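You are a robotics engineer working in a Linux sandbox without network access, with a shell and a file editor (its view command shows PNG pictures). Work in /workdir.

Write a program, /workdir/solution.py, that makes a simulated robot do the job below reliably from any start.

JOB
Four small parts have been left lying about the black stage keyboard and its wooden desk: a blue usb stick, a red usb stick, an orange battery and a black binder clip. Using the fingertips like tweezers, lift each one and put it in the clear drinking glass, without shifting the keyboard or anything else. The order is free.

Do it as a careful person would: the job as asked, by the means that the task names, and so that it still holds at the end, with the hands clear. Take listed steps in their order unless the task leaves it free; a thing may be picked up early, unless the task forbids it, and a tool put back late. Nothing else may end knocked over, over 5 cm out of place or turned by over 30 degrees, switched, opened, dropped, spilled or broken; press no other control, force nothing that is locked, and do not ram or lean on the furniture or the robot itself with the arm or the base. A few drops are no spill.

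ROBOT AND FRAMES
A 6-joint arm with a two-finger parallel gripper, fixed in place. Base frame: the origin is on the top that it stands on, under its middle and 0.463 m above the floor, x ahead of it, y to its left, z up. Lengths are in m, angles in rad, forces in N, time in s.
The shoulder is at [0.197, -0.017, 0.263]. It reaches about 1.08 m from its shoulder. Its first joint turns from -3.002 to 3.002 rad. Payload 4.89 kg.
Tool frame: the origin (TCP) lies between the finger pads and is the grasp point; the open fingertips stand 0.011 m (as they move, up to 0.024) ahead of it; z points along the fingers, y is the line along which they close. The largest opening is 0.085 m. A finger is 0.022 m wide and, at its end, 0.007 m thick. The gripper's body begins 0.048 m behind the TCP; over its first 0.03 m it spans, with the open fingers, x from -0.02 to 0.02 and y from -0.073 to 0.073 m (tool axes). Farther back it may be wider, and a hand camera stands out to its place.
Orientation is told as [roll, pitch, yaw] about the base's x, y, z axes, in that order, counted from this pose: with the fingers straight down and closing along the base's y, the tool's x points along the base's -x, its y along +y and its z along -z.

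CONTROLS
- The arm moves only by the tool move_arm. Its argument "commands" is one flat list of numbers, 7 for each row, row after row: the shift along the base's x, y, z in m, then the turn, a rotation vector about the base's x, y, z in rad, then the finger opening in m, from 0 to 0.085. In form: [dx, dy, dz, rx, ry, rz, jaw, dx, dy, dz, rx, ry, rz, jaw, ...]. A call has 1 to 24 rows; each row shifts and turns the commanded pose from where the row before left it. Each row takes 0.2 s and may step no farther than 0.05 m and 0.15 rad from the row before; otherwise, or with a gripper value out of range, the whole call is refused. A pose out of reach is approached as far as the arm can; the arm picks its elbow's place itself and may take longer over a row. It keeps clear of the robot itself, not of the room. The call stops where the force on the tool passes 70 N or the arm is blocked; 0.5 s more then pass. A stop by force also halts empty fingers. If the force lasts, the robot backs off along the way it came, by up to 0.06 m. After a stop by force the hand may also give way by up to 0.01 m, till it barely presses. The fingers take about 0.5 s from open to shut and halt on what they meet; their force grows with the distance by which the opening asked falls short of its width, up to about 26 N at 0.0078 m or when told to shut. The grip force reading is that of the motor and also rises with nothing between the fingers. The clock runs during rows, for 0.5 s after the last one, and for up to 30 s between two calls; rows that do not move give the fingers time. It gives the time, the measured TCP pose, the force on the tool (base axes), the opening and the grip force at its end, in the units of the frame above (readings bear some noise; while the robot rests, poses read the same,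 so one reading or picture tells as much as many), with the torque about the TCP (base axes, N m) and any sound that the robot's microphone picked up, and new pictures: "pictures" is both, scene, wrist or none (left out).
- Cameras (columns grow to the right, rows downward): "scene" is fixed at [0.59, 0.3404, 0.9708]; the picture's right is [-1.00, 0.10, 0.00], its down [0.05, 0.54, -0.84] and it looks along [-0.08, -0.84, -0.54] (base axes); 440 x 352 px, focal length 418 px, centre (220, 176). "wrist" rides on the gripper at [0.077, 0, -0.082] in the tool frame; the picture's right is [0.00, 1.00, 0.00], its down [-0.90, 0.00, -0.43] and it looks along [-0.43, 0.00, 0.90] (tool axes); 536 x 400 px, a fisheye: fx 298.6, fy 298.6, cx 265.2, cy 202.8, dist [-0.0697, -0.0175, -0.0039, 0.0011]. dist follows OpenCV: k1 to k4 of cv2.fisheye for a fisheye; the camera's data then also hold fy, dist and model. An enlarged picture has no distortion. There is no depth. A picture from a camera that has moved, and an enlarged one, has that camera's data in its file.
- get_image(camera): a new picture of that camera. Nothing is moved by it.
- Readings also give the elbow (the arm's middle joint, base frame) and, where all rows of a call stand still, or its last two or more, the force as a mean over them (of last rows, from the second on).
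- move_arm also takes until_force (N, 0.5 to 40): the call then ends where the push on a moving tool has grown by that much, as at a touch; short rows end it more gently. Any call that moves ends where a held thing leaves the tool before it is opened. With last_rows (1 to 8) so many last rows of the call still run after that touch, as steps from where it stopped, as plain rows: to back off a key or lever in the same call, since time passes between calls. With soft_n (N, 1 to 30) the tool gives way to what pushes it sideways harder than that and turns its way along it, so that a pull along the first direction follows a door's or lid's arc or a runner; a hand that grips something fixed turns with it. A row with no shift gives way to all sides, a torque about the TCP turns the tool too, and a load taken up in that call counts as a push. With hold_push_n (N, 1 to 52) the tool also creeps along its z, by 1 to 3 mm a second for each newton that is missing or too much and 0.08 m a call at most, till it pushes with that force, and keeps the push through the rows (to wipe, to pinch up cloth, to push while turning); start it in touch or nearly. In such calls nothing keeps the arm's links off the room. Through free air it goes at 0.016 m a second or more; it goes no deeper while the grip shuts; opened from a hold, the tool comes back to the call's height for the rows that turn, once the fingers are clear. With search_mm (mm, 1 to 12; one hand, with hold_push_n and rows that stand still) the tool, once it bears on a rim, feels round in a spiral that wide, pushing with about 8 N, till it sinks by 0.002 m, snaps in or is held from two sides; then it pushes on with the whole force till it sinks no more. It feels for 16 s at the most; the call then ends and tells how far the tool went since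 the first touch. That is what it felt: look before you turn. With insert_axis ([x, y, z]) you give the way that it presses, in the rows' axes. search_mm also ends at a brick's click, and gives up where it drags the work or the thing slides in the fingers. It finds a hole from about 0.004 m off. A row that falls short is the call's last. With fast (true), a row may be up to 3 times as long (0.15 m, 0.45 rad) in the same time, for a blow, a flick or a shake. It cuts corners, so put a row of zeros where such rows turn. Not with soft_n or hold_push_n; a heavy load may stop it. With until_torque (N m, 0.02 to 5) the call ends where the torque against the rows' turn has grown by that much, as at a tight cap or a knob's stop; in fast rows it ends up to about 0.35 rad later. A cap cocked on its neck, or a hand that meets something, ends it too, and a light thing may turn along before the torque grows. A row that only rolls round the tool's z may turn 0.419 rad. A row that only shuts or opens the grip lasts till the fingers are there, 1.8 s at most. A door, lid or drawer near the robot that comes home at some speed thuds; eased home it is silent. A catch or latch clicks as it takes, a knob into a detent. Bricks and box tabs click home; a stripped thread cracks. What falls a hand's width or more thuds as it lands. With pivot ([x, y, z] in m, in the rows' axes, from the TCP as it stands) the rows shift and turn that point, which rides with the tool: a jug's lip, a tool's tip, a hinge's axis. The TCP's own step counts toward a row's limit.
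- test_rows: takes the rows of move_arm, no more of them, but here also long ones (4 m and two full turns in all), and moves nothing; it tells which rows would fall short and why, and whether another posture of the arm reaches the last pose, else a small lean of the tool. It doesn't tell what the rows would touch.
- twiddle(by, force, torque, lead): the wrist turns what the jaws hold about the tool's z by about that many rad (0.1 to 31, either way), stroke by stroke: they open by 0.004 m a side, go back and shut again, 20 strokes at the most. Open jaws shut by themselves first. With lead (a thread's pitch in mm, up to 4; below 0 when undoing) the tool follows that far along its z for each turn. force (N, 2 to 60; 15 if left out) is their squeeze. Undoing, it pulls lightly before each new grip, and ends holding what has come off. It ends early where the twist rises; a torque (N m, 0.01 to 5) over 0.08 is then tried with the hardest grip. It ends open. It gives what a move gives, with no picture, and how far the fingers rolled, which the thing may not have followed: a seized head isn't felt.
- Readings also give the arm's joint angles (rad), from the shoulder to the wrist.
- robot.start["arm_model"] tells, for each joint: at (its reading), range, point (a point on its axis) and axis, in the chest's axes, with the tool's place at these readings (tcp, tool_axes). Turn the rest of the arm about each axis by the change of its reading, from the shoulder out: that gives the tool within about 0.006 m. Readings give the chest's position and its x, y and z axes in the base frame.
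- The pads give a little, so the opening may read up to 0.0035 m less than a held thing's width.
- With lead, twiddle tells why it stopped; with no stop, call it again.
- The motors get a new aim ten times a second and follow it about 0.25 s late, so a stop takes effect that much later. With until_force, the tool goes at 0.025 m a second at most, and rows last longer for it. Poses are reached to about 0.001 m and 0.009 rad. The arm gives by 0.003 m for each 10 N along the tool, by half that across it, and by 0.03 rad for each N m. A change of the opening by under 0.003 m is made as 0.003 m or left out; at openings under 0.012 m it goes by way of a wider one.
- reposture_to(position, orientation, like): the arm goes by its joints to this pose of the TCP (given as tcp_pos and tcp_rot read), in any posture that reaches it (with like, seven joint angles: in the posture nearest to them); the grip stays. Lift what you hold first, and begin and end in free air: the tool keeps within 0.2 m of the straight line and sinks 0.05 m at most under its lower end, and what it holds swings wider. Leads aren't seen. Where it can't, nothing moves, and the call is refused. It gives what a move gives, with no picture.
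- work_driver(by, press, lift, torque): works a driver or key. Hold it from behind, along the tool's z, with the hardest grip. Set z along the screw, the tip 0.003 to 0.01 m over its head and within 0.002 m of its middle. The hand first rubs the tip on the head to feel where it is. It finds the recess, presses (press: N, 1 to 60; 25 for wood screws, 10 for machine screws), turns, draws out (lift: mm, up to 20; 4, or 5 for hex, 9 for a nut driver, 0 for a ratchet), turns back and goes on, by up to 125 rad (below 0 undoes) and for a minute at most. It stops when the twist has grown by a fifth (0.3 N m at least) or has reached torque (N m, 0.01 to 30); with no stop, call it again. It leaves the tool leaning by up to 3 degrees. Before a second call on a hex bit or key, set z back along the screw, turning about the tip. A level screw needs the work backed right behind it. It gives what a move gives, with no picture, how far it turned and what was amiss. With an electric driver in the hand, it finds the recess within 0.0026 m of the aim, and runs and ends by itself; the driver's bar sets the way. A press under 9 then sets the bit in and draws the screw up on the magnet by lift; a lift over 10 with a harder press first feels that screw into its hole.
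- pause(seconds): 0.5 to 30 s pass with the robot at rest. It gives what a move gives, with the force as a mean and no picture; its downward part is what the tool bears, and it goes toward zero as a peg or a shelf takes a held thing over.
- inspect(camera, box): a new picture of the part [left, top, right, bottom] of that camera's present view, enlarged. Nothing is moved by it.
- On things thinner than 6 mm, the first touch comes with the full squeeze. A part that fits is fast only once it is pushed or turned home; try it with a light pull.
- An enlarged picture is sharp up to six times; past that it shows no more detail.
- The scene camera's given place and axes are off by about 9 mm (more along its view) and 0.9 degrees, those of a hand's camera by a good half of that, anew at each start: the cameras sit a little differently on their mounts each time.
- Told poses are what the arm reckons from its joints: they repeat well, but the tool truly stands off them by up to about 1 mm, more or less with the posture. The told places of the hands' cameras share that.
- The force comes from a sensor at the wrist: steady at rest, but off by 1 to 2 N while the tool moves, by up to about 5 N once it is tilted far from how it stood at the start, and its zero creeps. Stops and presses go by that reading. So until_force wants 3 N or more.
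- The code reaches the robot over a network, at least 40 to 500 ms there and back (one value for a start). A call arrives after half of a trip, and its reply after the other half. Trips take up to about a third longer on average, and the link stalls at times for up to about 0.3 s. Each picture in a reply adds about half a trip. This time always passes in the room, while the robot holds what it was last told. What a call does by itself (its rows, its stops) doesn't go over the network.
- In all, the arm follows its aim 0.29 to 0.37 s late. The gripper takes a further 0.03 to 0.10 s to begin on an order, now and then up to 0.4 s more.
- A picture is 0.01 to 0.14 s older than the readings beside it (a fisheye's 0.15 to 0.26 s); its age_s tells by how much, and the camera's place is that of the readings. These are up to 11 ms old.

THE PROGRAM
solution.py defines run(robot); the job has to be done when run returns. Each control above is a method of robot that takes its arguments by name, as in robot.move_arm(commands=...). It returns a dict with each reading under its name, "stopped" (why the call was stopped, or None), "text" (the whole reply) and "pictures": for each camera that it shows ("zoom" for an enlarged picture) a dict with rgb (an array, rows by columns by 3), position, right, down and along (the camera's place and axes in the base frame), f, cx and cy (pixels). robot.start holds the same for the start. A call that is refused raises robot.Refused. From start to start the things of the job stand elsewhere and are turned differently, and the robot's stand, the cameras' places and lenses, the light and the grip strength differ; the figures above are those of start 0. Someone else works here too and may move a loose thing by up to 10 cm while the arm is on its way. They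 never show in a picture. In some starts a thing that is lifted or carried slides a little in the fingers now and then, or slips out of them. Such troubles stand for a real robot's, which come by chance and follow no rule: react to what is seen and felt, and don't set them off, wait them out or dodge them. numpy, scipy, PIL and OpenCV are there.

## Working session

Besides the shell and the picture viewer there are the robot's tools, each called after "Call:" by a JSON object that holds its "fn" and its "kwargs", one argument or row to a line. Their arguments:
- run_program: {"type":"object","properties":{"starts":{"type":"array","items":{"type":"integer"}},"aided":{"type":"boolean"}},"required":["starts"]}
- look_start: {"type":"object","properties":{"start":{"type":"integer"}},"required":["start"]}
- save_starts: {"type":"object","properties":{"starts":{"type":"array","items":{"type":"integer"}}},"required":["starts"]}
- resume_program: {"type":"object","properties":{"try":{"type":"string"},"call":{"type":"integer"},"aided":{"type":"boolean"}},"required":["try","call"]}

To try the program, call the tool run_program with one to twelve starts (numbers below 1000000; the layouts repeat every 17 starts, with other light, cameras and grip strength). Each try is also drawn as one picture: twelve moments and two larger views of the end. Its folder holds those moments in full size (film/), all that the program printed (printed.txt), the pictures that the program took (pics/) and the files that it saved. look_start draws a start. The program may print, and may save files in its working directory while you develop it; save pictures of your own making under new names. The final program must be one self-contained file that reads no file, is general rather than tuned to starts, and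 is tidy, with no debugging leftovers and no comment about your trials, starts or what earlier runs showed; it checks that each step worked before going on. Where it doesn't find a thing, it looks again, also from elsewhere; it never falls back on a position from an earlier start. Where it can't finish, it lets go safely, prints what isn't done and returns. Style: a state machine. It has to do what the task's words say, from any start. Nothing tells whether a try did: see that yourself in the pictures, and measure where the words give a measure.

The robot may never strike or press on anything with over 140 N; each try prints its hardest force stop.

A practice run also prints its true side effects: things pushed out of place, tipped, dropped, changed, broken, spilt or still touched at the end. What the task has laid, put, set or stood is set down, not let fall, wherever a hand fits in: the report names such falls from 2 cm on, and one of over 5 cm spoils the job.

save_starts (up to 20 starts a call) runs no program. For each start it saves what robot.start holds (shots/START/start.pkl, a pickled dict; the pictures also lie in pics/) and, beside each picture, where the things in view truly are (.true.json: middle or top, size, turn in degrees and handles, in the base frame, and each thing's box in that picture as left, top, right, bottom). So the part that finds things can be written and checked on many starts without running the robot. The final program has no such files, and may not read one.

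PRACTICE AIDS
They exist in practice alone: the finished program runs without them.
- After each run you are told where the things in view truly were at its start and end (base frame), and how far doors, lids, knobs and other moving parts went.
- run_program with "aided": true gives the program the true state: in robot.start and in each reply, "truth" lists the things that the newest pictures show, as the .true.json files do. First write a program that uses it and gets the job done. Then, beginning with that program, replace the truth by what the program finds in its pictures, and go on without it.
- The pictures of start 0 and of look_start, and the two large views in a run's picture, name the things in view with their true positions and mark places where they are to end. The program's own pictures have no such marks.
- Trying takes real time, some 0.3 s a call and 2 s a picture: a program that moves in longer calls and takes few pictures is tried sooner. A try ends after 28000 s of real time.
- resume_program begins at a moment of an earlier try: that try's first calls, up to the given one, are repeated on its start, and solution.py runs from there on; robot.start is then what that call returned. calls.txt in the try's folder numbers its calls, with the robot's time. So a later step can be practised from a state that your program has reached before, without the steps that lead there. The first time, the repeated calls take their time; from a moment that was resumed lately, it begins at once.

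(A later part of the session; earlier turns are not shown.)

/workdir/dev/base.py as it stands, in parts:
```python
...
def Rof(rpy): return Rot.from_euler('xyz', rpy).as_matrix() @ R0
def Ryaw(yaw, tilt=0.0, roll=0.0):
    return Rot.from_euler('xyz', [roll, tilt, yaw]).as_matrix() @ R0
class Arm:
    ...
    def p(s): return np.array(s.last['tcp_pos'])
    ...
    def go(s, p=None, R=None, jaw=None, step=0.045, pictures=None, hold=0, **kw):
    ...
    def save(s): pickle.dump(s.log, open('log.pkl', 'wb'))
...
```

Call:
{"fn": "run_program", "kwargs": {
  "starts": [0],
  "aided": true
}}

```text
start 0: the program ran to its end; ended at 19 s after 15 calls; force stops 0; side effects: none; picture: runs/002_start0/film.png
truly, at the start (base frame, m): usb stick middle [0.673, -0.275, 0.419], turned 135.0 degrees; drinking glass middle [0.47, -0.462, 0.345], turned -117.0 degrees; usb stick middle [0.79, -0.194, 0.401], turned 131.0 degrees; rechargeable battery middle [0.438, -0.651, 0.309], turned 135.0 degrees; binder clip middle [0.367, -0.528, 0.31], turned -91.0 degrees
truly, at the end (base frame, m): usb stick middle [0.673, -0.275, 0.419], turned 135.0 degrees; drinking glass middle [0.47, -0.462, 0.345], turned -117.0 degrees; usb stick middle [0.79, -0.194, 0.401], turned 131.0 degrees; rechargeable battery middle [0.438, -0.651, 0.309], turned 135.0 degrees; binder clip middle [0.367, -0.528, 0.31], turned -91.0 degrees; channel seven treble knob middle [0.617, -0.496, 0.559], turned to 135.0 degrees (shut 0.0, open 270.0); channel seven bass knob middle [0.638, -0.477, 0.552], turned to 195.0 degrees (shut 0.0, open 270.0); channel six treble knob middle [0.636, -0.516, 0.559], turned to 165.0 degrees (shut 0.0, open 270.0); channel seven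 pan knob middle [0.658, -0.458, 0.544], turned to 135.0 degrees (shut 0.0, open 270.0); channel six bass knob middle [0.656, -0.497, 0.552], turned to 225.0 degrees (shut 0.0, open 270.0); controller play button middle [0.665, -0.407, 0.526], slid to -0.0 (shut 0.0, open 0.002); channel seven fader middle [0.676, -0.442, 0.536], slid to 0.06 (shut 0.0, open 0.06); channel five treble knob middle [0.654, -0.536, 0.559], turned to 195.0 degrees (shut 0.0, open 270.0); keyboard power switch middle [0.605, -0.293, 0.424], turned to 11.0 degrees (shut -11.0, open 11.0); channel six pan knob middle [0.677, -0.478, 0.544], turned to 135.0 degrees (shut 0.0, open 270.0); fader controller stand middle [0.664, -0.56, 0.421], turned 135.0 degrees
truly, parts that move: white master button slides from 0 (shut) to 2 (open) mm: -0 at the start, -0 to -0 on the way, -0 at the end; channel seven treble knob turns from 0 (shut) to 270 (open) degrees: 135 at the start, 135 to 135 on the way, 135 at the end; channel seven bass knob turns from 0 (shut) to 270 (open) degrees: 195 at the start, 195 to 195 on the way, 195 at the end; channel six treble knob turns from 0 (shut) to 270 (open) degrees: 165 at the start, 165 to 165 on the way, 165 at the end; channel six bass knob turns from 0 (shut) to 270 (open) degrees: 225 at the start, 225 to 225 on the way, 225 at the end; channel seven pan knob turns from 0 (shut) to 270 (open) degrees: 135 at the start, 135 to 135 on the way, 135 at the end; channel five treble knob turns from 0 (shut) to 270 (open) degrees: 195 at the start, 195 to 195 on the way, 195 at the end; channel six pan knob turns from 0 (shut) to 270 (open) degrees: 135 at the start, 135 to 135 on the way, 135 at the end
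48]), 'right': array([0.6096, 0.7926, 0.0144]), 'down': array([ 0.7741, -0.599 ,  0.2047]), 'along': array([ 0.1708, -0.1136, -0.9787]), 'f': 745.2, 'cx': -448.9, 'cy': 52.6, 'age_s': 0.216, 'rgb': (536, 536, 3)}
overred time: 9.2
tcp_pos: [0.7902, -0.1934, 0.5009]
tcp_rot: [0.004, 0.002, 0.789]
ft_force: [-0.4, 0.0, -0.1]
mean force: [0.16, 0.47, 0.23]
ft_torque: [-0.01, -0.05, -0.01]
grip_width: 0.0852
finger_force: 0.0
joint angles: [-0.436, 0.757, 0.0, 0.36, 1.114, 1.573, -1.227]
elbow: [0.3281, -0.1168, 0.5719]
joints allow a turn about the tool's z of: [4.189, -1.745]
chest position: [-0.0, -0.0, 0.2632]
chest axes: [[1.0, 0.0001, 0.0], [-0.0001, 1.0, 0.0], [0.0, 0.0, 1.0]]
red2 [np.float64(198.49776632355525), np.float64(138.92533576484558), np.float64(332.49776632355525), np.float64(238.92533576484558)] 3.84 times; it has an f, cx and cy of its own {'position': array([ 0.7367, -0.2484,  0.5828]), 'right': array([-0.7104,  0.7039,  0.001 ]), 'down': array([0.6363, 0.6415, 0.4286]), 'along': array([ 0.3011,  0.305 , -0.9035]), 'f': 1146.9, 'cx': 268.6, 'cy': 328.2, 'age_s': 0.218, 'rgb': (536, 536, 3)}
g0 time: 14.3
tcp_pos: [0.469, -0.4617, 0.6453]
tcp_rot: [0.005, 0.0, -0.787]
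ft_force: [-0.9, -0.1, 0.3]
mean force: [-1.24, -0.05, 0.48]
ft_torque: [0.02, -0.11, 0.0]
grip_width: 0.0852
finger_force: 0.0
joint angles: [-1.066, 0.489, 0.0, 0.393, 0.88, 1.566, -0.279]
elbow: [0.1619, -0.1709, 0.638]
joints allow a turn about the tool's z of: [3.316, -2.793]
chest position: [-0.0, -0.0, 0.2632]
chest axes: [[1.0, 0.0, 0.0], [0.0, 1.0, 0.0], [0.0, 0.0, 1.0]]
overglass time: 16.7
tcp_pos: [0.4707, -0.4619, 0.4649]
tcp_rot: [0.0, 0.003, -0.787]
ft_force: [-0.2, 0.6, 0.4]
mean force: [-0.05, -0.28, -0.42]
ft_torque: [-0.08, -0.04, 0.0]
grip_width: 0.0852
finger_force: 0.0
joint angles: [-1.063, 0.271, 0.0, 1.211, 1.48, 1.571, -0.276]
elbow: [0.121, -0.096, 0.6731]
joints allow a turn about the tool's z of: [3.316, -2.793]
chest position: [-0.0, -0.0, 0.2632]
chest axes: [[1.0, 0.0, 0.0], [0.0, 1.0, 0.0], [0.0, 0.0, 1.0]]
glass2 [np.float64(116.81952426394682), np.float64(67.78690108313609), np.float64(411.6195242639468), np.float64(287.78690108313606)] 1.45 times; it has an f, cx and cy of its own {'position': array([ 0.4169, -0.4079,  0.5464]), 'right': array([7.073e-01, 7.069e-01, 1.000e-04]), 'down': array([ 0.6383, -0.6387,  0.4297]), 'along': array([ 0.3038, -0.304 , -0.9029]), 'f': 433.8, 'cx': 271.9, 'cy': 320.3, 'age_s': 0.22, 'rgb': (536, 536, 3)}
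```

```bash
cd /workdir; ls -R runs/002_start0 | head -70; cat runs/002_start0/calls.txt | cut -c1-200; head -c 2500 runs/002_start0/printed.txt
```

```text
runs/002_start0:
calls.txt
film
film.png
log.pkl
pics
printed.txt
solution.py

runs/002_start0/film:
00_0s.png
01_0s.png
02_5s.png
03_5s.png
04_11s.png
05_11s.png
06_17s.png
07_17s.png
08_19s.png
09_19s.png
10_19s.png
11_19s.png

runs/002_start0/pics:
000_scene.json
000_scene.png
000_wrist.json
000_wrist.png
002_wrist.json
002_wrist.png
003_zoom.json
003_zoom.png
004_zoom.json
004_zoom.png
005_zoom.json
005_zoom.png
006_wrist.json
006_wrist.png
008_zoom.json
008_zoom.png
009_wrist.json
009_wrist.png
010_zoom.json
010_zoom.png
013_wrist.json
013_wrist.png
014_wrist.json
014_wrist.png
016_zoom.json
016_zoom.png
017_scene.json
017_scene.png
017_wrist.json
017_wrist.png
1 1.0 s move_arm
2 3.1 s move_arm
3 3.4 s inspect
4 3.7 s inspect
5 4.0 s inspect
6 5.1 s move_arm
7 5.6 s inspect
8 9.2 s move_arm
9 9.4 s inspect
10 10.7 s move_arm
11 14.3 s move_arm
12 16.7 s move_arm
13 16.9 s inspect
14 19.1 s move_arm
<class 'list'> [{'name': 'usb stick', 'centre': [0.673, -0.275, 0.419], 'size': [0.018, 0.008, 0.042], 'yaw': 135.0, 'tilt': 97, 'foot_top_z': [0.413, 0.425]}, {'name': 'drinking glass', 'centre': [0.47, -0.462, 0.345], 'size': [0.086, 0.084, 0.085], 'yaw': -117.0, 'tilt': 0, 'foot_top_z': [0.302, 0.387]}, {'name': 'usb stick', 'centre': [0.79, -0.194, 0.401], 'size': [0.018, 0.008, 0.042], 'yaw': 131.0, 'tilt': 90, 'foot_top_z': [0.397, 0.405]}, {'name': 'rechargeable battery', 'centre': [0.438, -0.651, 0.309], 'size': [0.05, 0.014, 0.014], 'yaw': 135.0, 'tilt': 0, 'foot_top_z': [0.302, 0.316]}, {'name': 'binder clip', 'centre': [0.367, -0.528, 0.31], 'size': [0.032, 0.053, 0.017], 'yaw': -91.0, 'tilt': 0, 'foot_top_z':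 [0.302, 0.319]}]
desk time: 3.1
tcp_pos: [0.3934, -0.4659, 0.6378]
tcp_rot: [0.012, 0.241, -0.646]
ft_force: [-0.9, 0.3, 1.5]
ft_torque: [-0.07, -0.16, 0.0]
grip_width: 0.0852
finger_force: 0.1
joint angles: [-1.141, 0.641, 0.0, 0.096, 0.518, 1.674, -0.483]
elbow: [0.1719, -0.2281, 0.604]
out of reach, approached as far as the arm can: row 6 (row 6: joint 3 at its end (1 is at the shoulder); short by 0.012 m and 0.035 rad)
joints allow a turn about the tool's z of: [3.491, -2.443]
chest position: [0.0001, -0.0, 0.2632]
chest axes: [[1.0, 0.0001, 0.0], [-0.0001, 1.0, 0.0], [0.0, 0.0, 1.0]]
drinking glass [np.float64(231.83190396644886), np.float64(175.5220054146446), np.float64(365.83190396644886), np.float64(275.5220054146446)] 3.76 times; it has an f, cx and cy of its own {'position': array([ 0.3485, -0.4339,  0.7348]), 'right': array([0.6026, 0.7979, 0.0139]), 'down': array([ 0.7795, -0.5922,  0.2044]), 'along': array([ 0.1712, -0.1123, -0.9788]), 'f': 1121.9, 'cx': 132.3, 'cy': 176.8, 'age_s': 0.215, 'rgb': (536, 536, 3)}
binder clip [np.float64(173.48356258391678), np.float64(157.90590327850765), np.float64(261.9235625839168), np.float64(223.90590327850765)] 5.78 times; it has an f, cx and cy of its own {'position': array([ 0.3483, -0.434 ,  0.7347]), 'right': array([0.6025, 0.798 , 0.0147]), 'down': array([ 0.7794, -0.5923,  0.2042]), 'along': array([ 0.1716, -0.1115, -0.9788]), 'f': 1727.4, 'cx': 560.4, 'cy': 346.1, 'age_s': 0.214, 'rgb': (536, 536, 3)}
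rechargeable battery [np.float64(143.66014447348238), np.float64(238.52237595330593), np.float64(232.10014447348237), np.float64(304.5223759533059)] 5.09 times; it has an f, cx and cy of its own {'position': array([ 0.3482, -0.434 ,  0.7347]), 'right': array([0.6025, 0.798 , 0.0148]),
```

View /workdir/runs/002_start0/film.png

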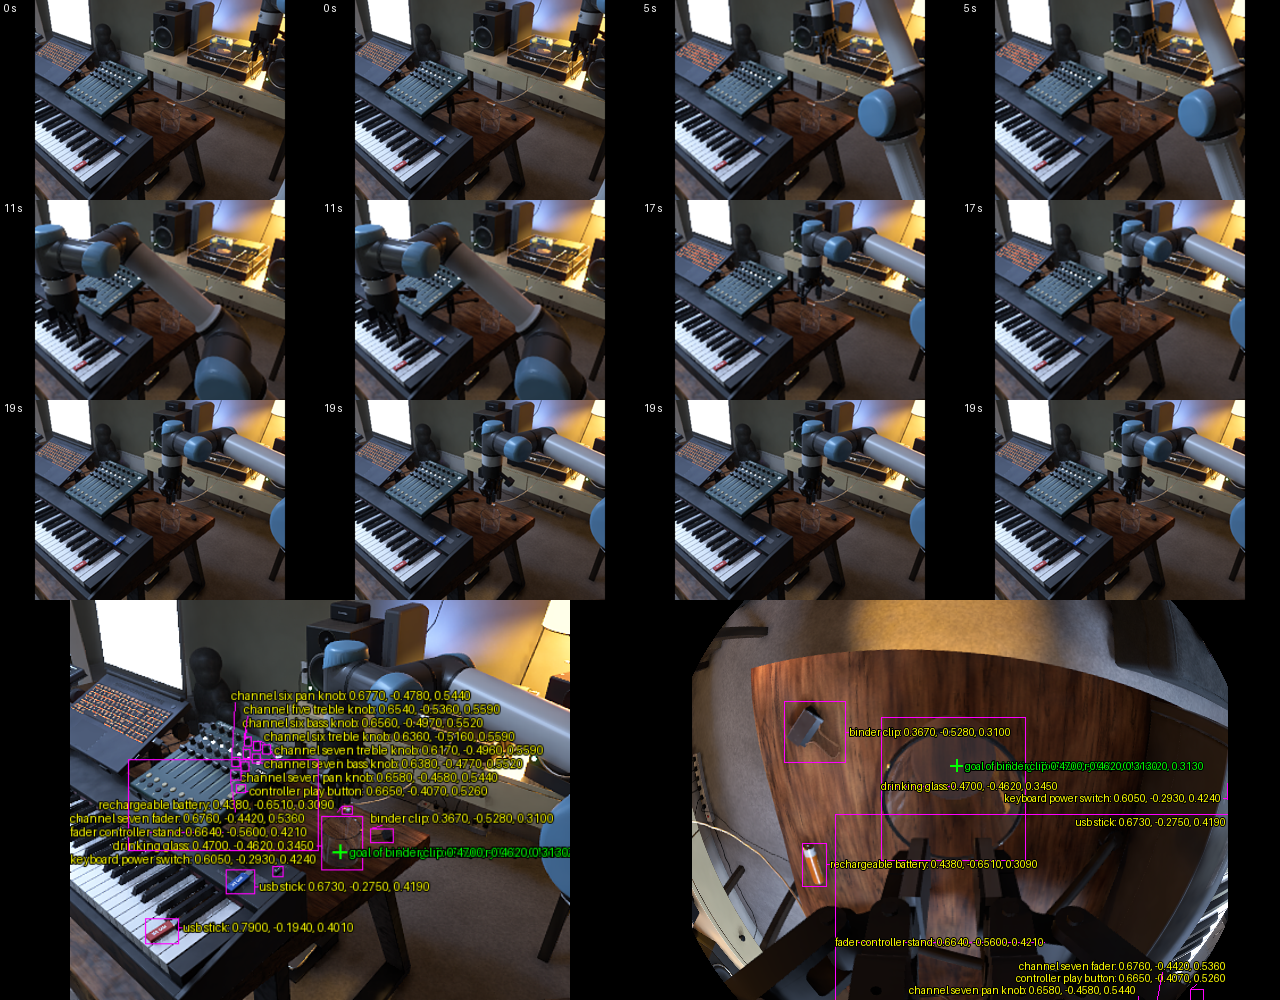

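```bash
cd /workdir; cat > dev/mont.py <<'EOF'
import sys
from PIL import Image, ImageDraw
import os
def mont(files, out, cols=3, size=None, labels=True):
    ims=[Image.open(f).convert('RGB') if isinstance(f,str) else Image.fromarray(f) for f in files]
    if size: ims=[im.resize((size,int(im.size[1]*size/im.size[0])),Image.LANCZOS) for im in ims]
    w=max(i.size[0] for i in ims); h=max(i.size[1] for i in ims)
    rows=(len(ims)+cols-1)//cols
    M=Image.new('RGB',(w*cols,h*rows)); d=ImageDraw.Draw(M)
    for i,im in enumerate(ims):
        M.paste(im,((i%cols)*w,(i//cols)*h))
        if labels is True and isinstance(files[i],str): d.text(((i%cols)*w+3,(i//cols)*h+3),os.path.basename(files[i]),fill=(0,255,0))
        elif isinstance(labels,list): d.text(((i%cols)*w+3,(i//cols)*h+3),str(labels[i]),fill=(0,255,0))
    M.save(out)
if __name__=='__main__':
    mont(sys.argv[3:],sys.argv[1],int(sys.argv[2]))
EOF
P=runs/002_start0/pics; python3 dev/mont.py pics/a.png 3 $P/003_zoom.png $P/004_zoom.png $P/005_zoom.png $P/008_zoom.png $P/010_zoom.png $P/016_zoom.png;  python3 dev/mont.py pics/b.png 3 $P/*_wrist.png; grep -E "out of reach|refused|tcp_pos" runs/002_start0/printed.txt
```

```text
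tcp_pos: [0.3934, -0.4659, 0.6378]
out of reach, approached as far as the arm can: row 6 (row 6: joint 3 at its end (1 is at the shoulder); short by 0.012 m and 0.035 rad)
tcp_pos: [0.4091, -0.4544, 0.6376]
out of reach, approached as far as the arm can: row 1 (row 1: joint 3 at its end (1 is at the shoulder); short by 0.021 m and 0.017 rad)
refused 545 is not a number from 0 to 536
tcp_pos: [0.7902, -0.1934, 0.5009]
tcp_pos: [0.469, -0.4617, 0.6453]
tcp_pos: [0.4707, -0.4619, 0.4649]
```

View /workdir/pics/a.png

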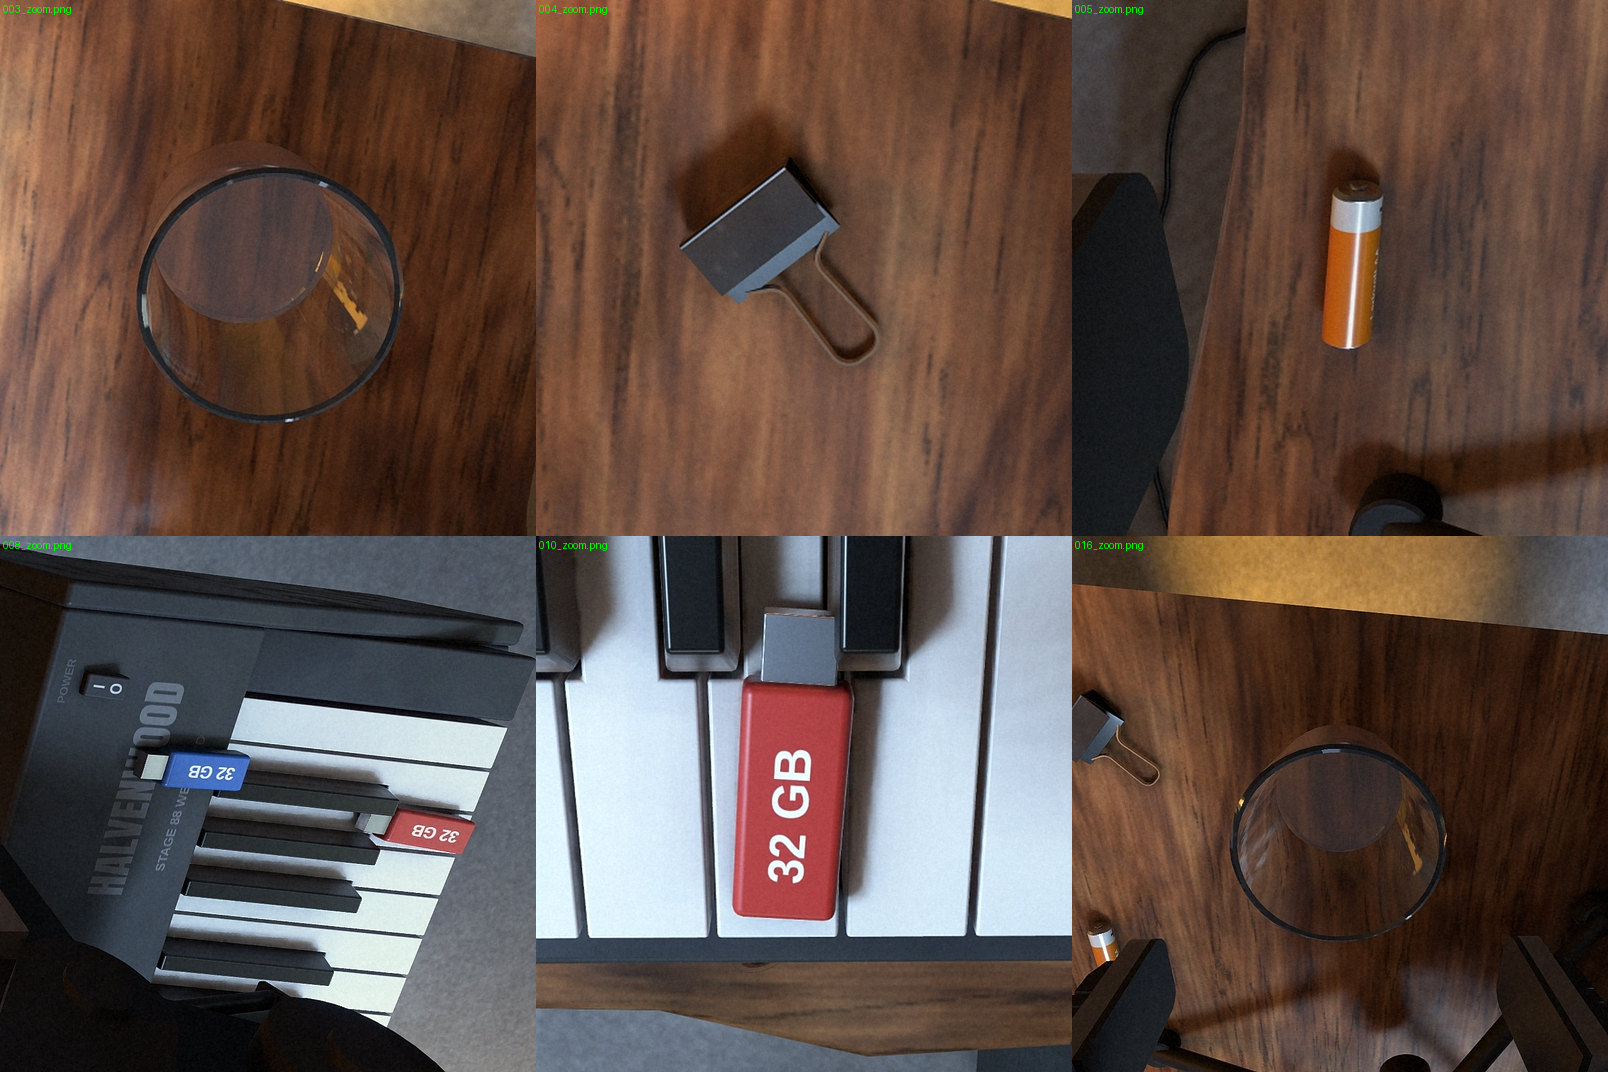

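View /workdir/pics/b.png

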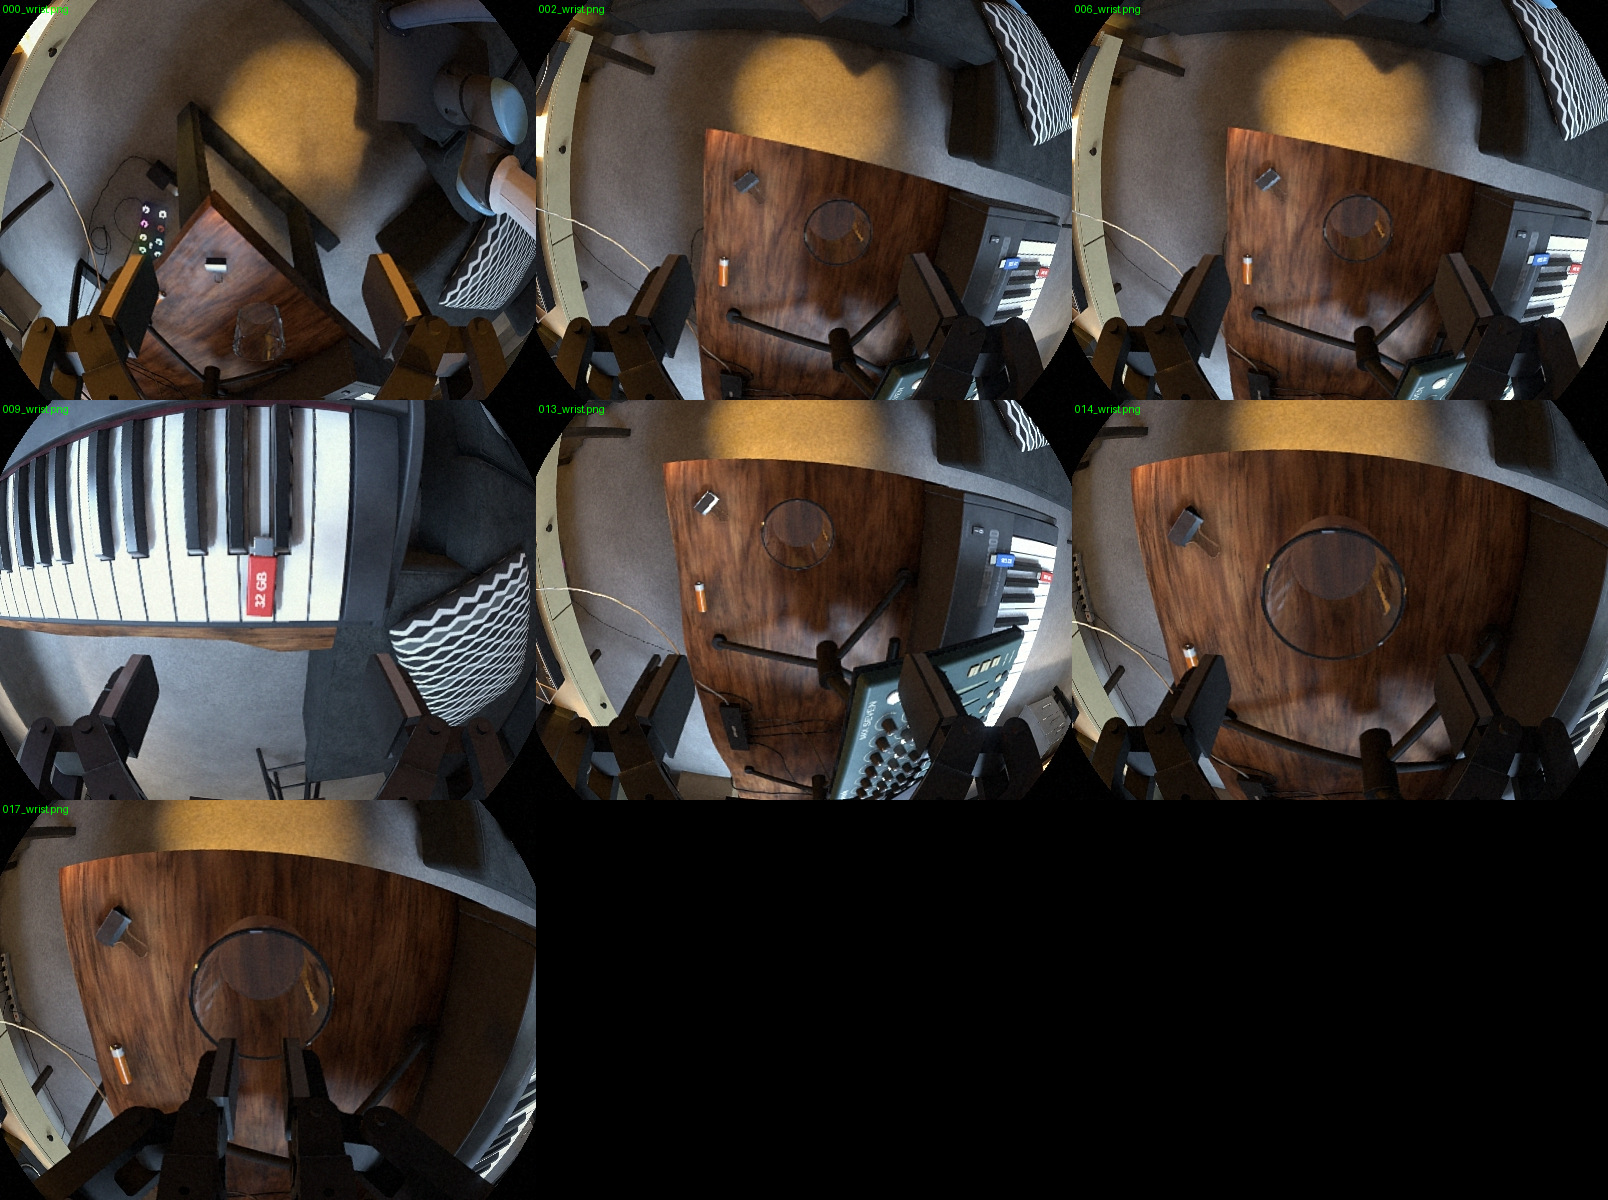

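```bash
cd /workdir; cat dev/base.py > solution.py; cat >> solution.py <<'EOF'
def tip(w):
    y = 0.0376 - (0.085 - w) / 2
    return 0.011 + np.sqrt(0.05715**2 - y * y) - 0.04304
def run(robot):
    a = Arm(robot)
    th = {}
    for t in robot.start['truth']:
        n = t['name']
        if n == 'usb stick': n = 'blue' if t['tilt'] > 93 else 'red'
        th[n] = t
    G = np.array(th['drinking glass']['centre']); rim = 0.387
    def show(tag):
        l = a.last
        print(tag, 'p', l['tcp_pos'], 'rot', l['tcp_rot'], 'F', l['ft_force'], 'w', l['grip_width'], l['finger_force'], l['stopped'], [x for x in l['text'].split('\n') if 'sound' in x or 'reach' in x or 'heard' in x])
    Rg = Ryaw(-np.pi / 4)
    a.go([G[0], G[1], 0.55], Rg)
    for t in robot.get_image(camera='scene')['truth']:
        if 'size' in t: print(t)
    # depth probing with empty fingers
    for w in (0.014, 0.018, 0.024, 0.032):
        a.go([G[0], G[1], rim + tip(w) - 0.025], Rg, jaw=w, hold=3); a.go([G[0], G[1], rim + tip(w) - 0.025], Rg, hold=1)
        a.go([G[0], G[1], rim + tip(w) - 0.07], Rg, step=0.002, until_force=3, pictures='both'); show('probe %.3f' % w)
        print('   depth', rim - (a.p[2] - tip(w)))
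        a.go([G[0], G[1], rim + tip(w) - 0.02], Rg)
    a.go([G[0], G[1], 0.48], Rg)
    for n, w, yaw in (('rechargeable battery', 0.014, -45), ('red', 0.018, 41), ('blue', 0.018, 45), ('binder clip', 0.032, None)):
        t = th[n]; c = np.array(t['centre']); foot = t['foot_top_z'][0]
        if yaw is None:
            yaw = (t['yaw'] + 90 + 45 + 90) % 180 - 90 - 45
            d = np.radians(t['yaw'] + 90)
            c = c - 0.012 * np.array([np.cos(d), np.sin(d), 0])
        if n == 'blue': foot = c[2] - 0.003
        R = Ryaw(np.radians(yaw))
        via = [G[0] - 0.03, G[1] + 0.08, 0.48] if n in ('red', 'blue') else a.p
        a.go(via)
        a.go([c[0], c[1], 0.48], R, jaw=w + 0.016, pictures='wrist', hold=2); show('above ' + n)
        z = foot + 0.002 + tip(w)
        a.go([c[0], c[1], z + 0.015], R, hold=1)
        a.go([c[0], c[1], z], R, step=0.005, until_force=4, pictures='wrist'); show('down')
        a.go(jaw=0, hold=3); show('shut')
        a.go([c[0], c[1], 0.48], R, pictures='wrist'); show('lifted')
        a.go(via)
        a.go([G[0], G[1], 0.48], Rg, hold=2, pictures='wrist'); show('over glass')
        a.go([G[0], G[1], rim + tip(w) - 0.02], Rg, hold=1)
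        a.go([G[0], G[1], rim + tip(w) - (0.04 if w < 0.02 else 0.034)], Rg, step=0.005, until_force=3, pictures='wrist'); show('in glass')
        a.go(jaw=w + 0.004, hold=3, pictures='wrist'); show('opened')
        a.go([G[0], G[1], 0.48], Rg, pictures='wrist', hold=2); show('out')
    a.save()
EOF
```

```text
(no output)
```

Call:
{"fn": "run_program", "kwargs": {
  "starts": [0],
  "aided": true
}}

```text
start 0: the program ran to its end; ended at 125 s after 67 calls; force stops 0; side effects: none; picture: runs/003_start0/film.png
truly, at the start (base frame, m): usb stick middle [0.673, -0.275, 0.419], turned 135.0 degrees; drinking glass middle [0.47, -0.462, 0.345], turned -117.0 degrees; usb stick middle [0.79, -0.194, 0.401], turned 131.0 degrees; rechargeable battery middle [0.438, -0.651, 0.309], turned 135.0 degrees; binder clip middle [0.367, -0.528, 0.31], turned -91.0 degrees
truly, at the end (base frame, m): usb stick middle [0.469, -0.462, 0.336], turned 46.0 degrees; drinking glass middle [0.471, -0.463, 0.345], turned -116.0 degrees; binder clip middle [0.476, -0.47, 0.347], turned -131.0 degrees; channel seven treble knob middle [0.617, -0.496, 0.559], turned to 135.0 degrees (shut 0.0, open 270.0); channel seven bass knob middle [0.638, -0.477, 0.552], turned to 195.0 degrees (shut 0.0, open 270.0); channel six treble knob middle [0.636, -0.516, 0.559], turned to 165.0 degrees (shut 0.0, open 270.0); channel seven pan knob middle [0.658, -0.458, 0.544], turned to 135.0 degrees (shut 0.0, open 270.0); channel six bass knob middle [0.656, -0.497, 0.552], turned to 225.0 degrees (shut 0.0, open 270.0); controller play button middle [0.665, -0.407, 0.526], slid to -0.0 (shut 0.0, open 0.002); channel five treble knob middle [0.654, -0.536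, 0.559], turned to 195.0 degrees (shut 0.0, open 270.0); channel seven fader middle [0.676, -0.442, 0.536], slid to 0.06 (shut 0.0, open 0.06); channel six pan knob middle [0.677, -0.478, 0.544], turned to 135.0 degrees (shut 0.0, open 270.0); channel five bass knob middle [0.675, -0.517, 0.552], turned to 135.0 degrees (shut 0.0, open 270.0); keyboard power switch middle [0.605, -0.293, 0.424], turned to 11.0 degrees (shut -11.0, open 11.0); controller stop button middle [0.68, -0.393, 0.52], slid to -0.0 (shut 0.0, open 0.002); fader controller stand middle [0.664, -0.56, 0.421], turned 135.0 degrees
truly, parts that move: channel seven treble knob turns from 0 (shut) to 270 (open) degrees: 135 at the start, 135 to 135 on the way, 135 at the end; channel seven bass knob turns from 0 (shut) to 270 (open) degrees: 195 at the start, 195 to 195 on the way, 195 at the end; channel six treble knob turns from 0 (shut) to 270 (open) degrees: 165 at the start, 165 to 165 on the way, 165 at the end; channel seven pan knob turns from 0 (shut) to 270 (open) degrees: 135 at the start, 135 to 135 on the way, 135 at the end; channel six bass knob turns from 0 (shut) to 270 (open) degrees: 225 at the start, 225 to 225 on the way, 225 at the end; channel five treble knob turns from 0 (shut) to 270 (open) degrees: 195 at the start, 195 to 195 on the way, 195 at the end; controller play button slides from 0 (shut) to 2 (open) mm: -0 at the start, -0 to -0 on the way, -0 at the end; channel seven fader slides from 0 (shut) to 60 (open) mm: 60 at the start, 60 to 60 on the way, 60 at the end
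7] F [-0.4, 0.4, -0.9] w 0.018 0.0 None []
above red p [0.7904, -0.1942, 0.4802] rot [0.004, 0.002, 0.712] F [-1.0, 0.5, -0.3] w 0.034 0.1 None []
down p [0.7907, -0.1944, 0.424] rot [-0.002, -0.004, 0.721] F [-0.4, 0.3, 0.2] w 0.034 0.1 None []
shut p [0.7908, -0.1944, 0.424] rot [-0.002, -0.004, 0.721] F [-0.4, 0.2, 0.4] w 0.018 25.9 None []
lifted p [0.7896, -0.1935, 0.4799] rot [0.003, 0.002, 0.712] F [-0.2, 0.6, -0.4] w 0.018 25.9 None []
over glass p [0.4705, -0.4617, 0.4798] rot [-0.003, 0.002, -0.784] F [-0.9, 1.1, -0.1] w 0.018 25.4 None []
in glass p [0.4696, -0.462, 0.3723] rot [-0.002, 0.005, -0.784] F [-0.7, 0.5, 0.4] w 0.018 25.7 None []
opened p [0.4696, -0.4621, 0.372] rot [-0.002, 0.005, -0.784] F [-0.3, 0.3, 1.0] w 0.022 0.1 None []
out p [0.4703, -0.4621, 0.4796] rot [0.002, -0.006, -0.792] F [-0.7, 0.9, -0.5] w 0.022 0.1 None []
above blue p [0.6728, -0.2749, 0.4805] rot [-0.003, 0.01, 0.789] F [-0.6, 0.2, 0.3] w 0.034 0.1 None []
down p [0.6729, -0.2752, 0.4436] rot [0.002, 0.004, 0.782] F [-0.6, 0.6, 0.2] w 0.034 0.1 None []
shut p [0.6729, -0.2752, 0.4433] rot [0.002, 0.004, 0.782] F [-0.3, 0.5, 0.2] w 0.018 26.2 None []
lifted p [0.6729, -0.2746, 0.4799] rot [0.002, 0.004, 0.782] F [-0.8, 0.7, -0.8] w 0.018 25.5 None []
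over glass p [0.4704, -0.4623, 0.4802] rot [0.0, -0.002, -0.777] F [-0.1, 0.3, 0.0] w 0.018 25.8 None []
in glass p [0.4701, -0.4618, 0.3722] rot [0.0, -0.002, -0.785] F [-0.4, 0.4, 0.2] w 0.018 25.7 None []
opened p [0.4702, -0.4618, 0.3722] rot [-0.004, 0.002, -0.791] F [-0.8, 0.4, 0.5] w 0.022 0.0 None []
out p [0.47, -0.462, 0.4799] rot [0.003, 0.002, -0.785] F [-0.4, 0.4, -0.3] w 0.022 0.0 None []
above binder clip p [0.3547, -0.5281, 0.4795] rot [0.004, -0.003, -0.018] F [-0.5, -0.2, -0.5] w 0.048 0.1 None []
down p [0.3552, -0.5274, 0.3282] rot [-0.002, -0.002, -0.017] F [-0.4, 0.4, 0.4] w 0.048 0.1 None []
shut p [0.3552, -0.5274, 0.3283] rot [-0.002, 0.004, -0.018] F [-0.3, 0.8, -0.1] w 0.032 25.5 None []
lifted p [0.3552, -0.5269, 0.4799] rot [0.002, 0.001, -0.017] F [-0.3, 0.2, -0.8] w 0.032 25.9 None []
over glass p [0.4699, -0.4627, 0.4794] rot [0.002, -0.002, -0.789] F [-0.5, 0.6, 0.0] w 0.032 25.8 None []
in glass p [0.47, -0.462, 0.3783] rot [-0.002, 0.003, -0.782] F [-1.2, 1.0, 0.5] w 0.032 25.9 None []
opened p [0.47, -0.462, 0.3783] rot [-0.002, 0.003, -0.782] F [-0.6, 0.5, 0.4] w 0.036 0.0 None []
out p [0.4703, -0.4621, 0.4791] rot [-0.002, 0.003, -0.782] F [-1.0, -0.1, -0.6] w 0.036 0.1 None []
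```

```bash
cd /workdir; head -22 runs/003_start0/printed.txt | cut -c1-260; P=runs/003_start0/pics; ls $P | grep png | tr '\n' ' '; python3 dev/mont.py pics/b.png 3 $(ls $P/*_wrist.png | tail -n 21 | awk 'NR==1||NR==2||NR==3||NR==7||NR==9||NR==14||NR==17||NR==20||NR==21')
```

```text
{'name': 'usb stick', 'centre': [0.673, -0.275, 0.419], 'size': [0.018, 0.008, 0.042], 'yaw': 135.0, 'tilt': 97, 'foot_top_z': [0.413, 0.425]}
{'name': 'drinking glass', 'centre': [0.47, -0.462, 0.345], 'size': [0.086, 0.084, 0.085], 'yaw': -117.0, 'tilt': 0, 'foot_top_z': [0.302, 0.387]}
{'name': 'usb stick', 'centre': [0.79, -0.194, 0.401], 'size': [0.018, 0.008, 0.042], 'yaw': 131.0, 'tilt': 90, 'foot_top_z': [0.397, 0.405]}
{'name': 'rechargeable battery', 'centre': [0.438, -0.651, 0.309], 'size': [0.05, 0.014, 0.014], 'yaw': 135.0, 'tilt': 0, 'foot_top_z': [0.302, 0.316]}
{'name': 'binder clip', 'centre': [0.367, -0.528, 0.31], 'size': [0.032, 0.053, 0.017], 'yaw': -91.0, 'tilt': 0, 'foot_top_z': [0.302, 0.319]}
stopped stopped in row 13: the force on the tool changed by as much as was asked; the commanded pose now lies on the row's line, as far along as the tool got
probe 0.014 p [0.4699, -0.4629, 0.3654] rot [-0.005, -0.002, -0.785] F [-0.5, 1.1, 1.0] w 0.0144 0.1 stopped in row 13: the force on the tool changed by as much as was asked; the commanded pose now lies on the row's line, as far along as the tool got []
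   depth 0.046671404290211604
stopped stopped in row 13: the force on the tool changed by as much as was asked; the commanded pose now lies on the row's line, as far along as the tool got
probe 0.018 p [0.4702, -0.4618, 0.3659] rot [-0.003, -0.005, -0.785] F [-0.5, 0.1, 1.0] w 0.0184 0.0 stopped in row 13: the force on the tool changed by as much as was asked; the commanded pose now lies on the row's line, as far along as the tool got []
   depth 0.04606274116215814
stopped stopped in row 12: the force on the tool changed by as much as was asked; the commanded pose now lies on the row's line, as far along as the tool got
probe 0.024 p [0.4693, -0.4618, 0.3666] rot [-0.005, -0.004, -0.786] F [-0.5, 0.7, 0.7] w 0.0244 0.1 stopped in row 12: the force on the tool changed by as much as was asked; the commanded pose now lies on the row's line, as far along as the tool got []
   depth 0.045067252622570275
stopped stopped in row 12: the force on the tool changed by as much as was asked; the commanded pose now lies on the row's line, as far along as the tool got
probe 0.032 p [0.4704, -0.4621, 0.3678] rot [-0.005, -0.004, -0.786] F [-0.2, 0.5, 1.0] w 0.0324 0.0 stopped in row 12: the force on the tool changed by as much as was asked; the commanded pose now lies on the row's line, as far along as the tool got []
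   depth 0.04322168477668148
above rechargeable battery p [0.4377, -0.6506, 0.4797] rot [0.003, 0.001, -0.785] F [-0.2, 0.6, -0.3] w 0.0296 0.0 None []
down p [0.4383, -0.6509, 0.3299] rot [-0.002, 0.0, -0.785] F [-0.4, -0.1, 1.0] w 0.0296 0.1 None []
shut p [0.4383, -0.6509, 0.33] rot [-0.002, 0.0, -0.785] F [-0.7, -0.1, 1.2] w 0.014 25.9 None []
lifted p [0.4377, -0.6502, 0.4795] rot [-0.002, 0.0, -0.785] F [-0.2, 0.4, -0.1] w 0.014 25.9 None []
over glass p [0.4702, -0.462, 0.4802] rot [-0.002, 0.0, -0.785] F [-0.3, 0.5, -0.3] w 0.014 25.9 None []
000_scene.png 000_wrist.png 002_scene.png 005_scene.png 005_wrist.png 009_scene.png 009_wrist.png 013_scene.png 013_wrist.png 017_scene.png 017_wrist.png 021_wrist.png 024_wrist.png 027_wrist.png 029_wrist.png 032_wrist.png 033_wrist.png 035_wrist.png 037_wrist.png 040_wrist.png 042_wrist.png 045_wrist.png 048_wrist.png 049_wrist.png 050_wrist.png 053_wrist.png 056_wrist.png 058_wrist.png 061_wrist.png 064_wrist.png 065_wrist.png 066_wrist.png 069_wrist.png 072_wrist.png 074_wrist.png 077_wrist.png 079_wrist.png 080_wrist.png 082_wrist.png 
```

View /workdir/pics/b.png

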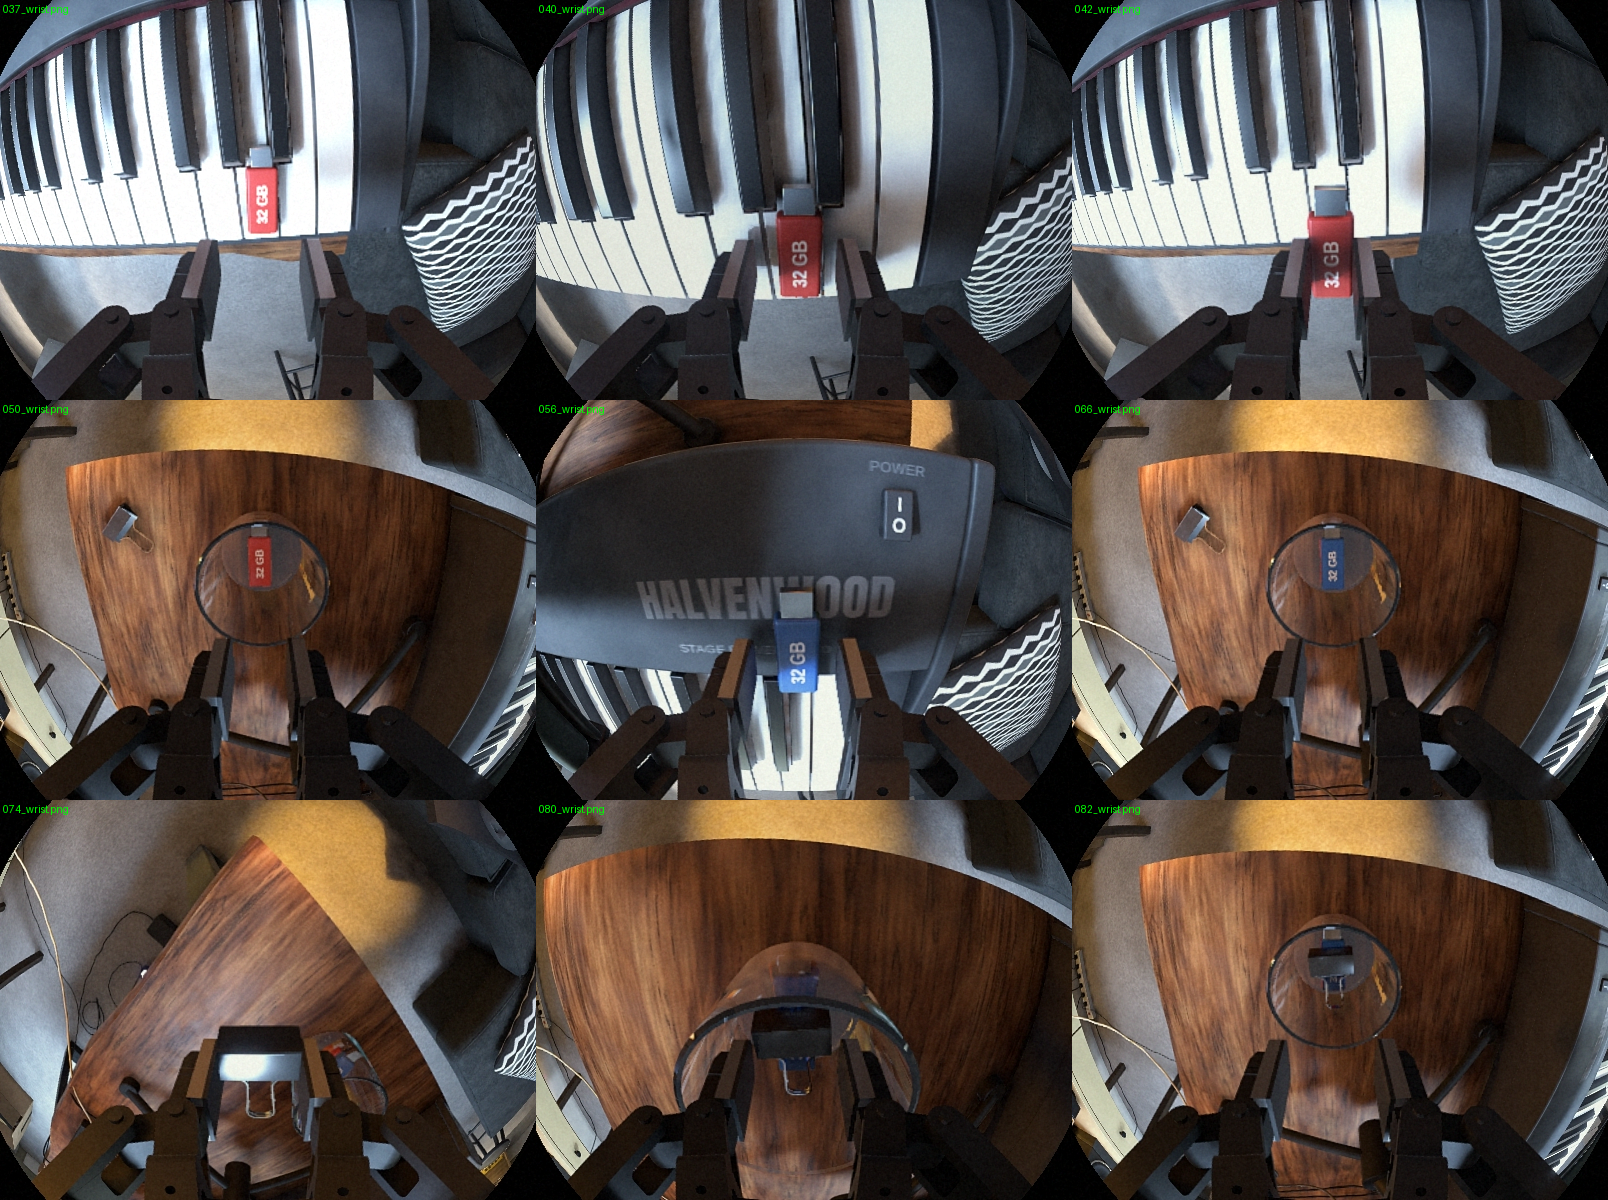

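```bash
cd /workdir; cat > dev/kin.py <<'EOF'
import numpy as np, pickle
from scipy.spatial.transform import Rotation as Rot
from base import *
class Kin:
    def __init__(s, start):
        m = start['arm_model']; k = [i for i, a in enumerate(m['axis']) if np.linalg.norm(a) > .5]
        s.k = k; c = np.array(start['chest position'])
        s.at = np.array(m['at'])[k]; s.rng = np.array(m['range'])[k]
        s.pt = np.array(m['point'])[k] + c; s.ax = np.array(m['axis'])[k]; s.ax /= np.linalg.norm(s.ax, axis=1)[:, None]
        s.tcp = np.array(m['tcp']) + c; s.Rt = np.array(m['tool_axes']).T
    def fk(s, q):
        R = np.eye(3); t = np.zeros(3); pts = []; axs = []
        for p, a, d in zip(s.pt, s.ax, q - s.at):
            pts.append(R @ p + t); axs.append(R @ a)
            Q = cv2.Rodrigues(a * d)[0]
            t = t + R @ (p - Q @ p); R = R @ Q
        return R @ s.tcp + t, R @ s.Rt, np.array(pts), np.array(axs)
    def ik(s, p, R, q=None):
        q = (s.at if q is None else q).copy()
        for i in range(100):
            P, Q, pts, axs = s.fk(q)
            e = np.r_[p - P, 0.3 * cv2.Rodrigues(R @ Q.T)[0].ravel()]
            if np.linalg.norm(e) < 2e-4: return q, True
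            J = np.vstack([np.cross(axs, P - pts).T, 0.3 * axs.T])
            dq = np.linalg.solve(J.T @ J + 1e-4 * np.eye(6), J.T @ e)
            q = np.clip(q + dq * min(1, 0.3 / np.abs(dq).max()), s.rng[:, 0], s.rng[:, 1])
        return q, False
if __name__ == '__main__':
    st = pickle.load(open('../shots/0/start.pkl', 'rb')); K = Kin(st)
    q, ok = K.ik(np.array([0.7902, -0.1934, 0.5009]), Rof([0.004, 0.002, 0.789])); print(q, ok, K.fk(q)[2].round(3))
    for r in (0.3, 0.4, 0.5, 0.55, 0.6, 0.65, 0.7, 0.75, 0.8, 0.85, 0.9):
        out = []
        for tilt in (-0.6, -0.3, 0, 0.2, 0.44):
            best = 0
            for z in np.arange(0.3, 1.0, 0.01):
                q, ok = K.ik(np.array([r * .707, -r * .707, z]), Ryaw(-np.pi / 4, tilt))
                if ok and q[2] > 0.2: best = z
            out.append(round(best, 2))
        print(r, [float(o) for o in out])
EOF
cd dev; python3 kin.py; cd ..; P=runs/003_start0/pics; python3 dev/mont.py pics/b.png 3 $P/021_wrist.png $P/024_wrist.png $P/053_wrist.png $P/005_scene.png $P/005_wrist.png $P/017_wrist.png
```

```text
[-0.43715865  0.75596239  0.36358584  1.11526859  1.5713626  -1.22607393] True [[ 0.06   0.     0.263]
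 [ 0.118  0.125  0.263]
 [ 0.327 -0.117  0.572]
 [ 0.647 -0.266  0.743]
 [ 0.7   -0.151  0.743]
 [ 0.791 -0.194  0.643]]
0.3 [0.0, 0.86, 0.82, 0.8, 0.78]
0.4 [0.91, 0.85, 0.79, 0.76, 0.73]
0.5 [0.89, 0.82, 0.76, 0.72, 0.67]
0.55 [0.88, 0.8, 0.73, 0.68, 0.63]
0.6 [0.86, 0.78, 0.7, 0.65, 0.59]
0.65 [0.84, 0.75, 0.66, 0.61, 0.54]
0.7 [0.81, 0.71, 0.62, 0.55, 0.47]
0.75 [0.77, 0.67, 0.57, 0.49, 0.39]
0.8 [0.73, 0.63, 0.51, 0.42, 0.0]
0.85 [0.69, 0.57, 0.43, 0.32, 0.0]
0.9 [0.63, 0.5, 0.33, 0.0, 0.0]
```

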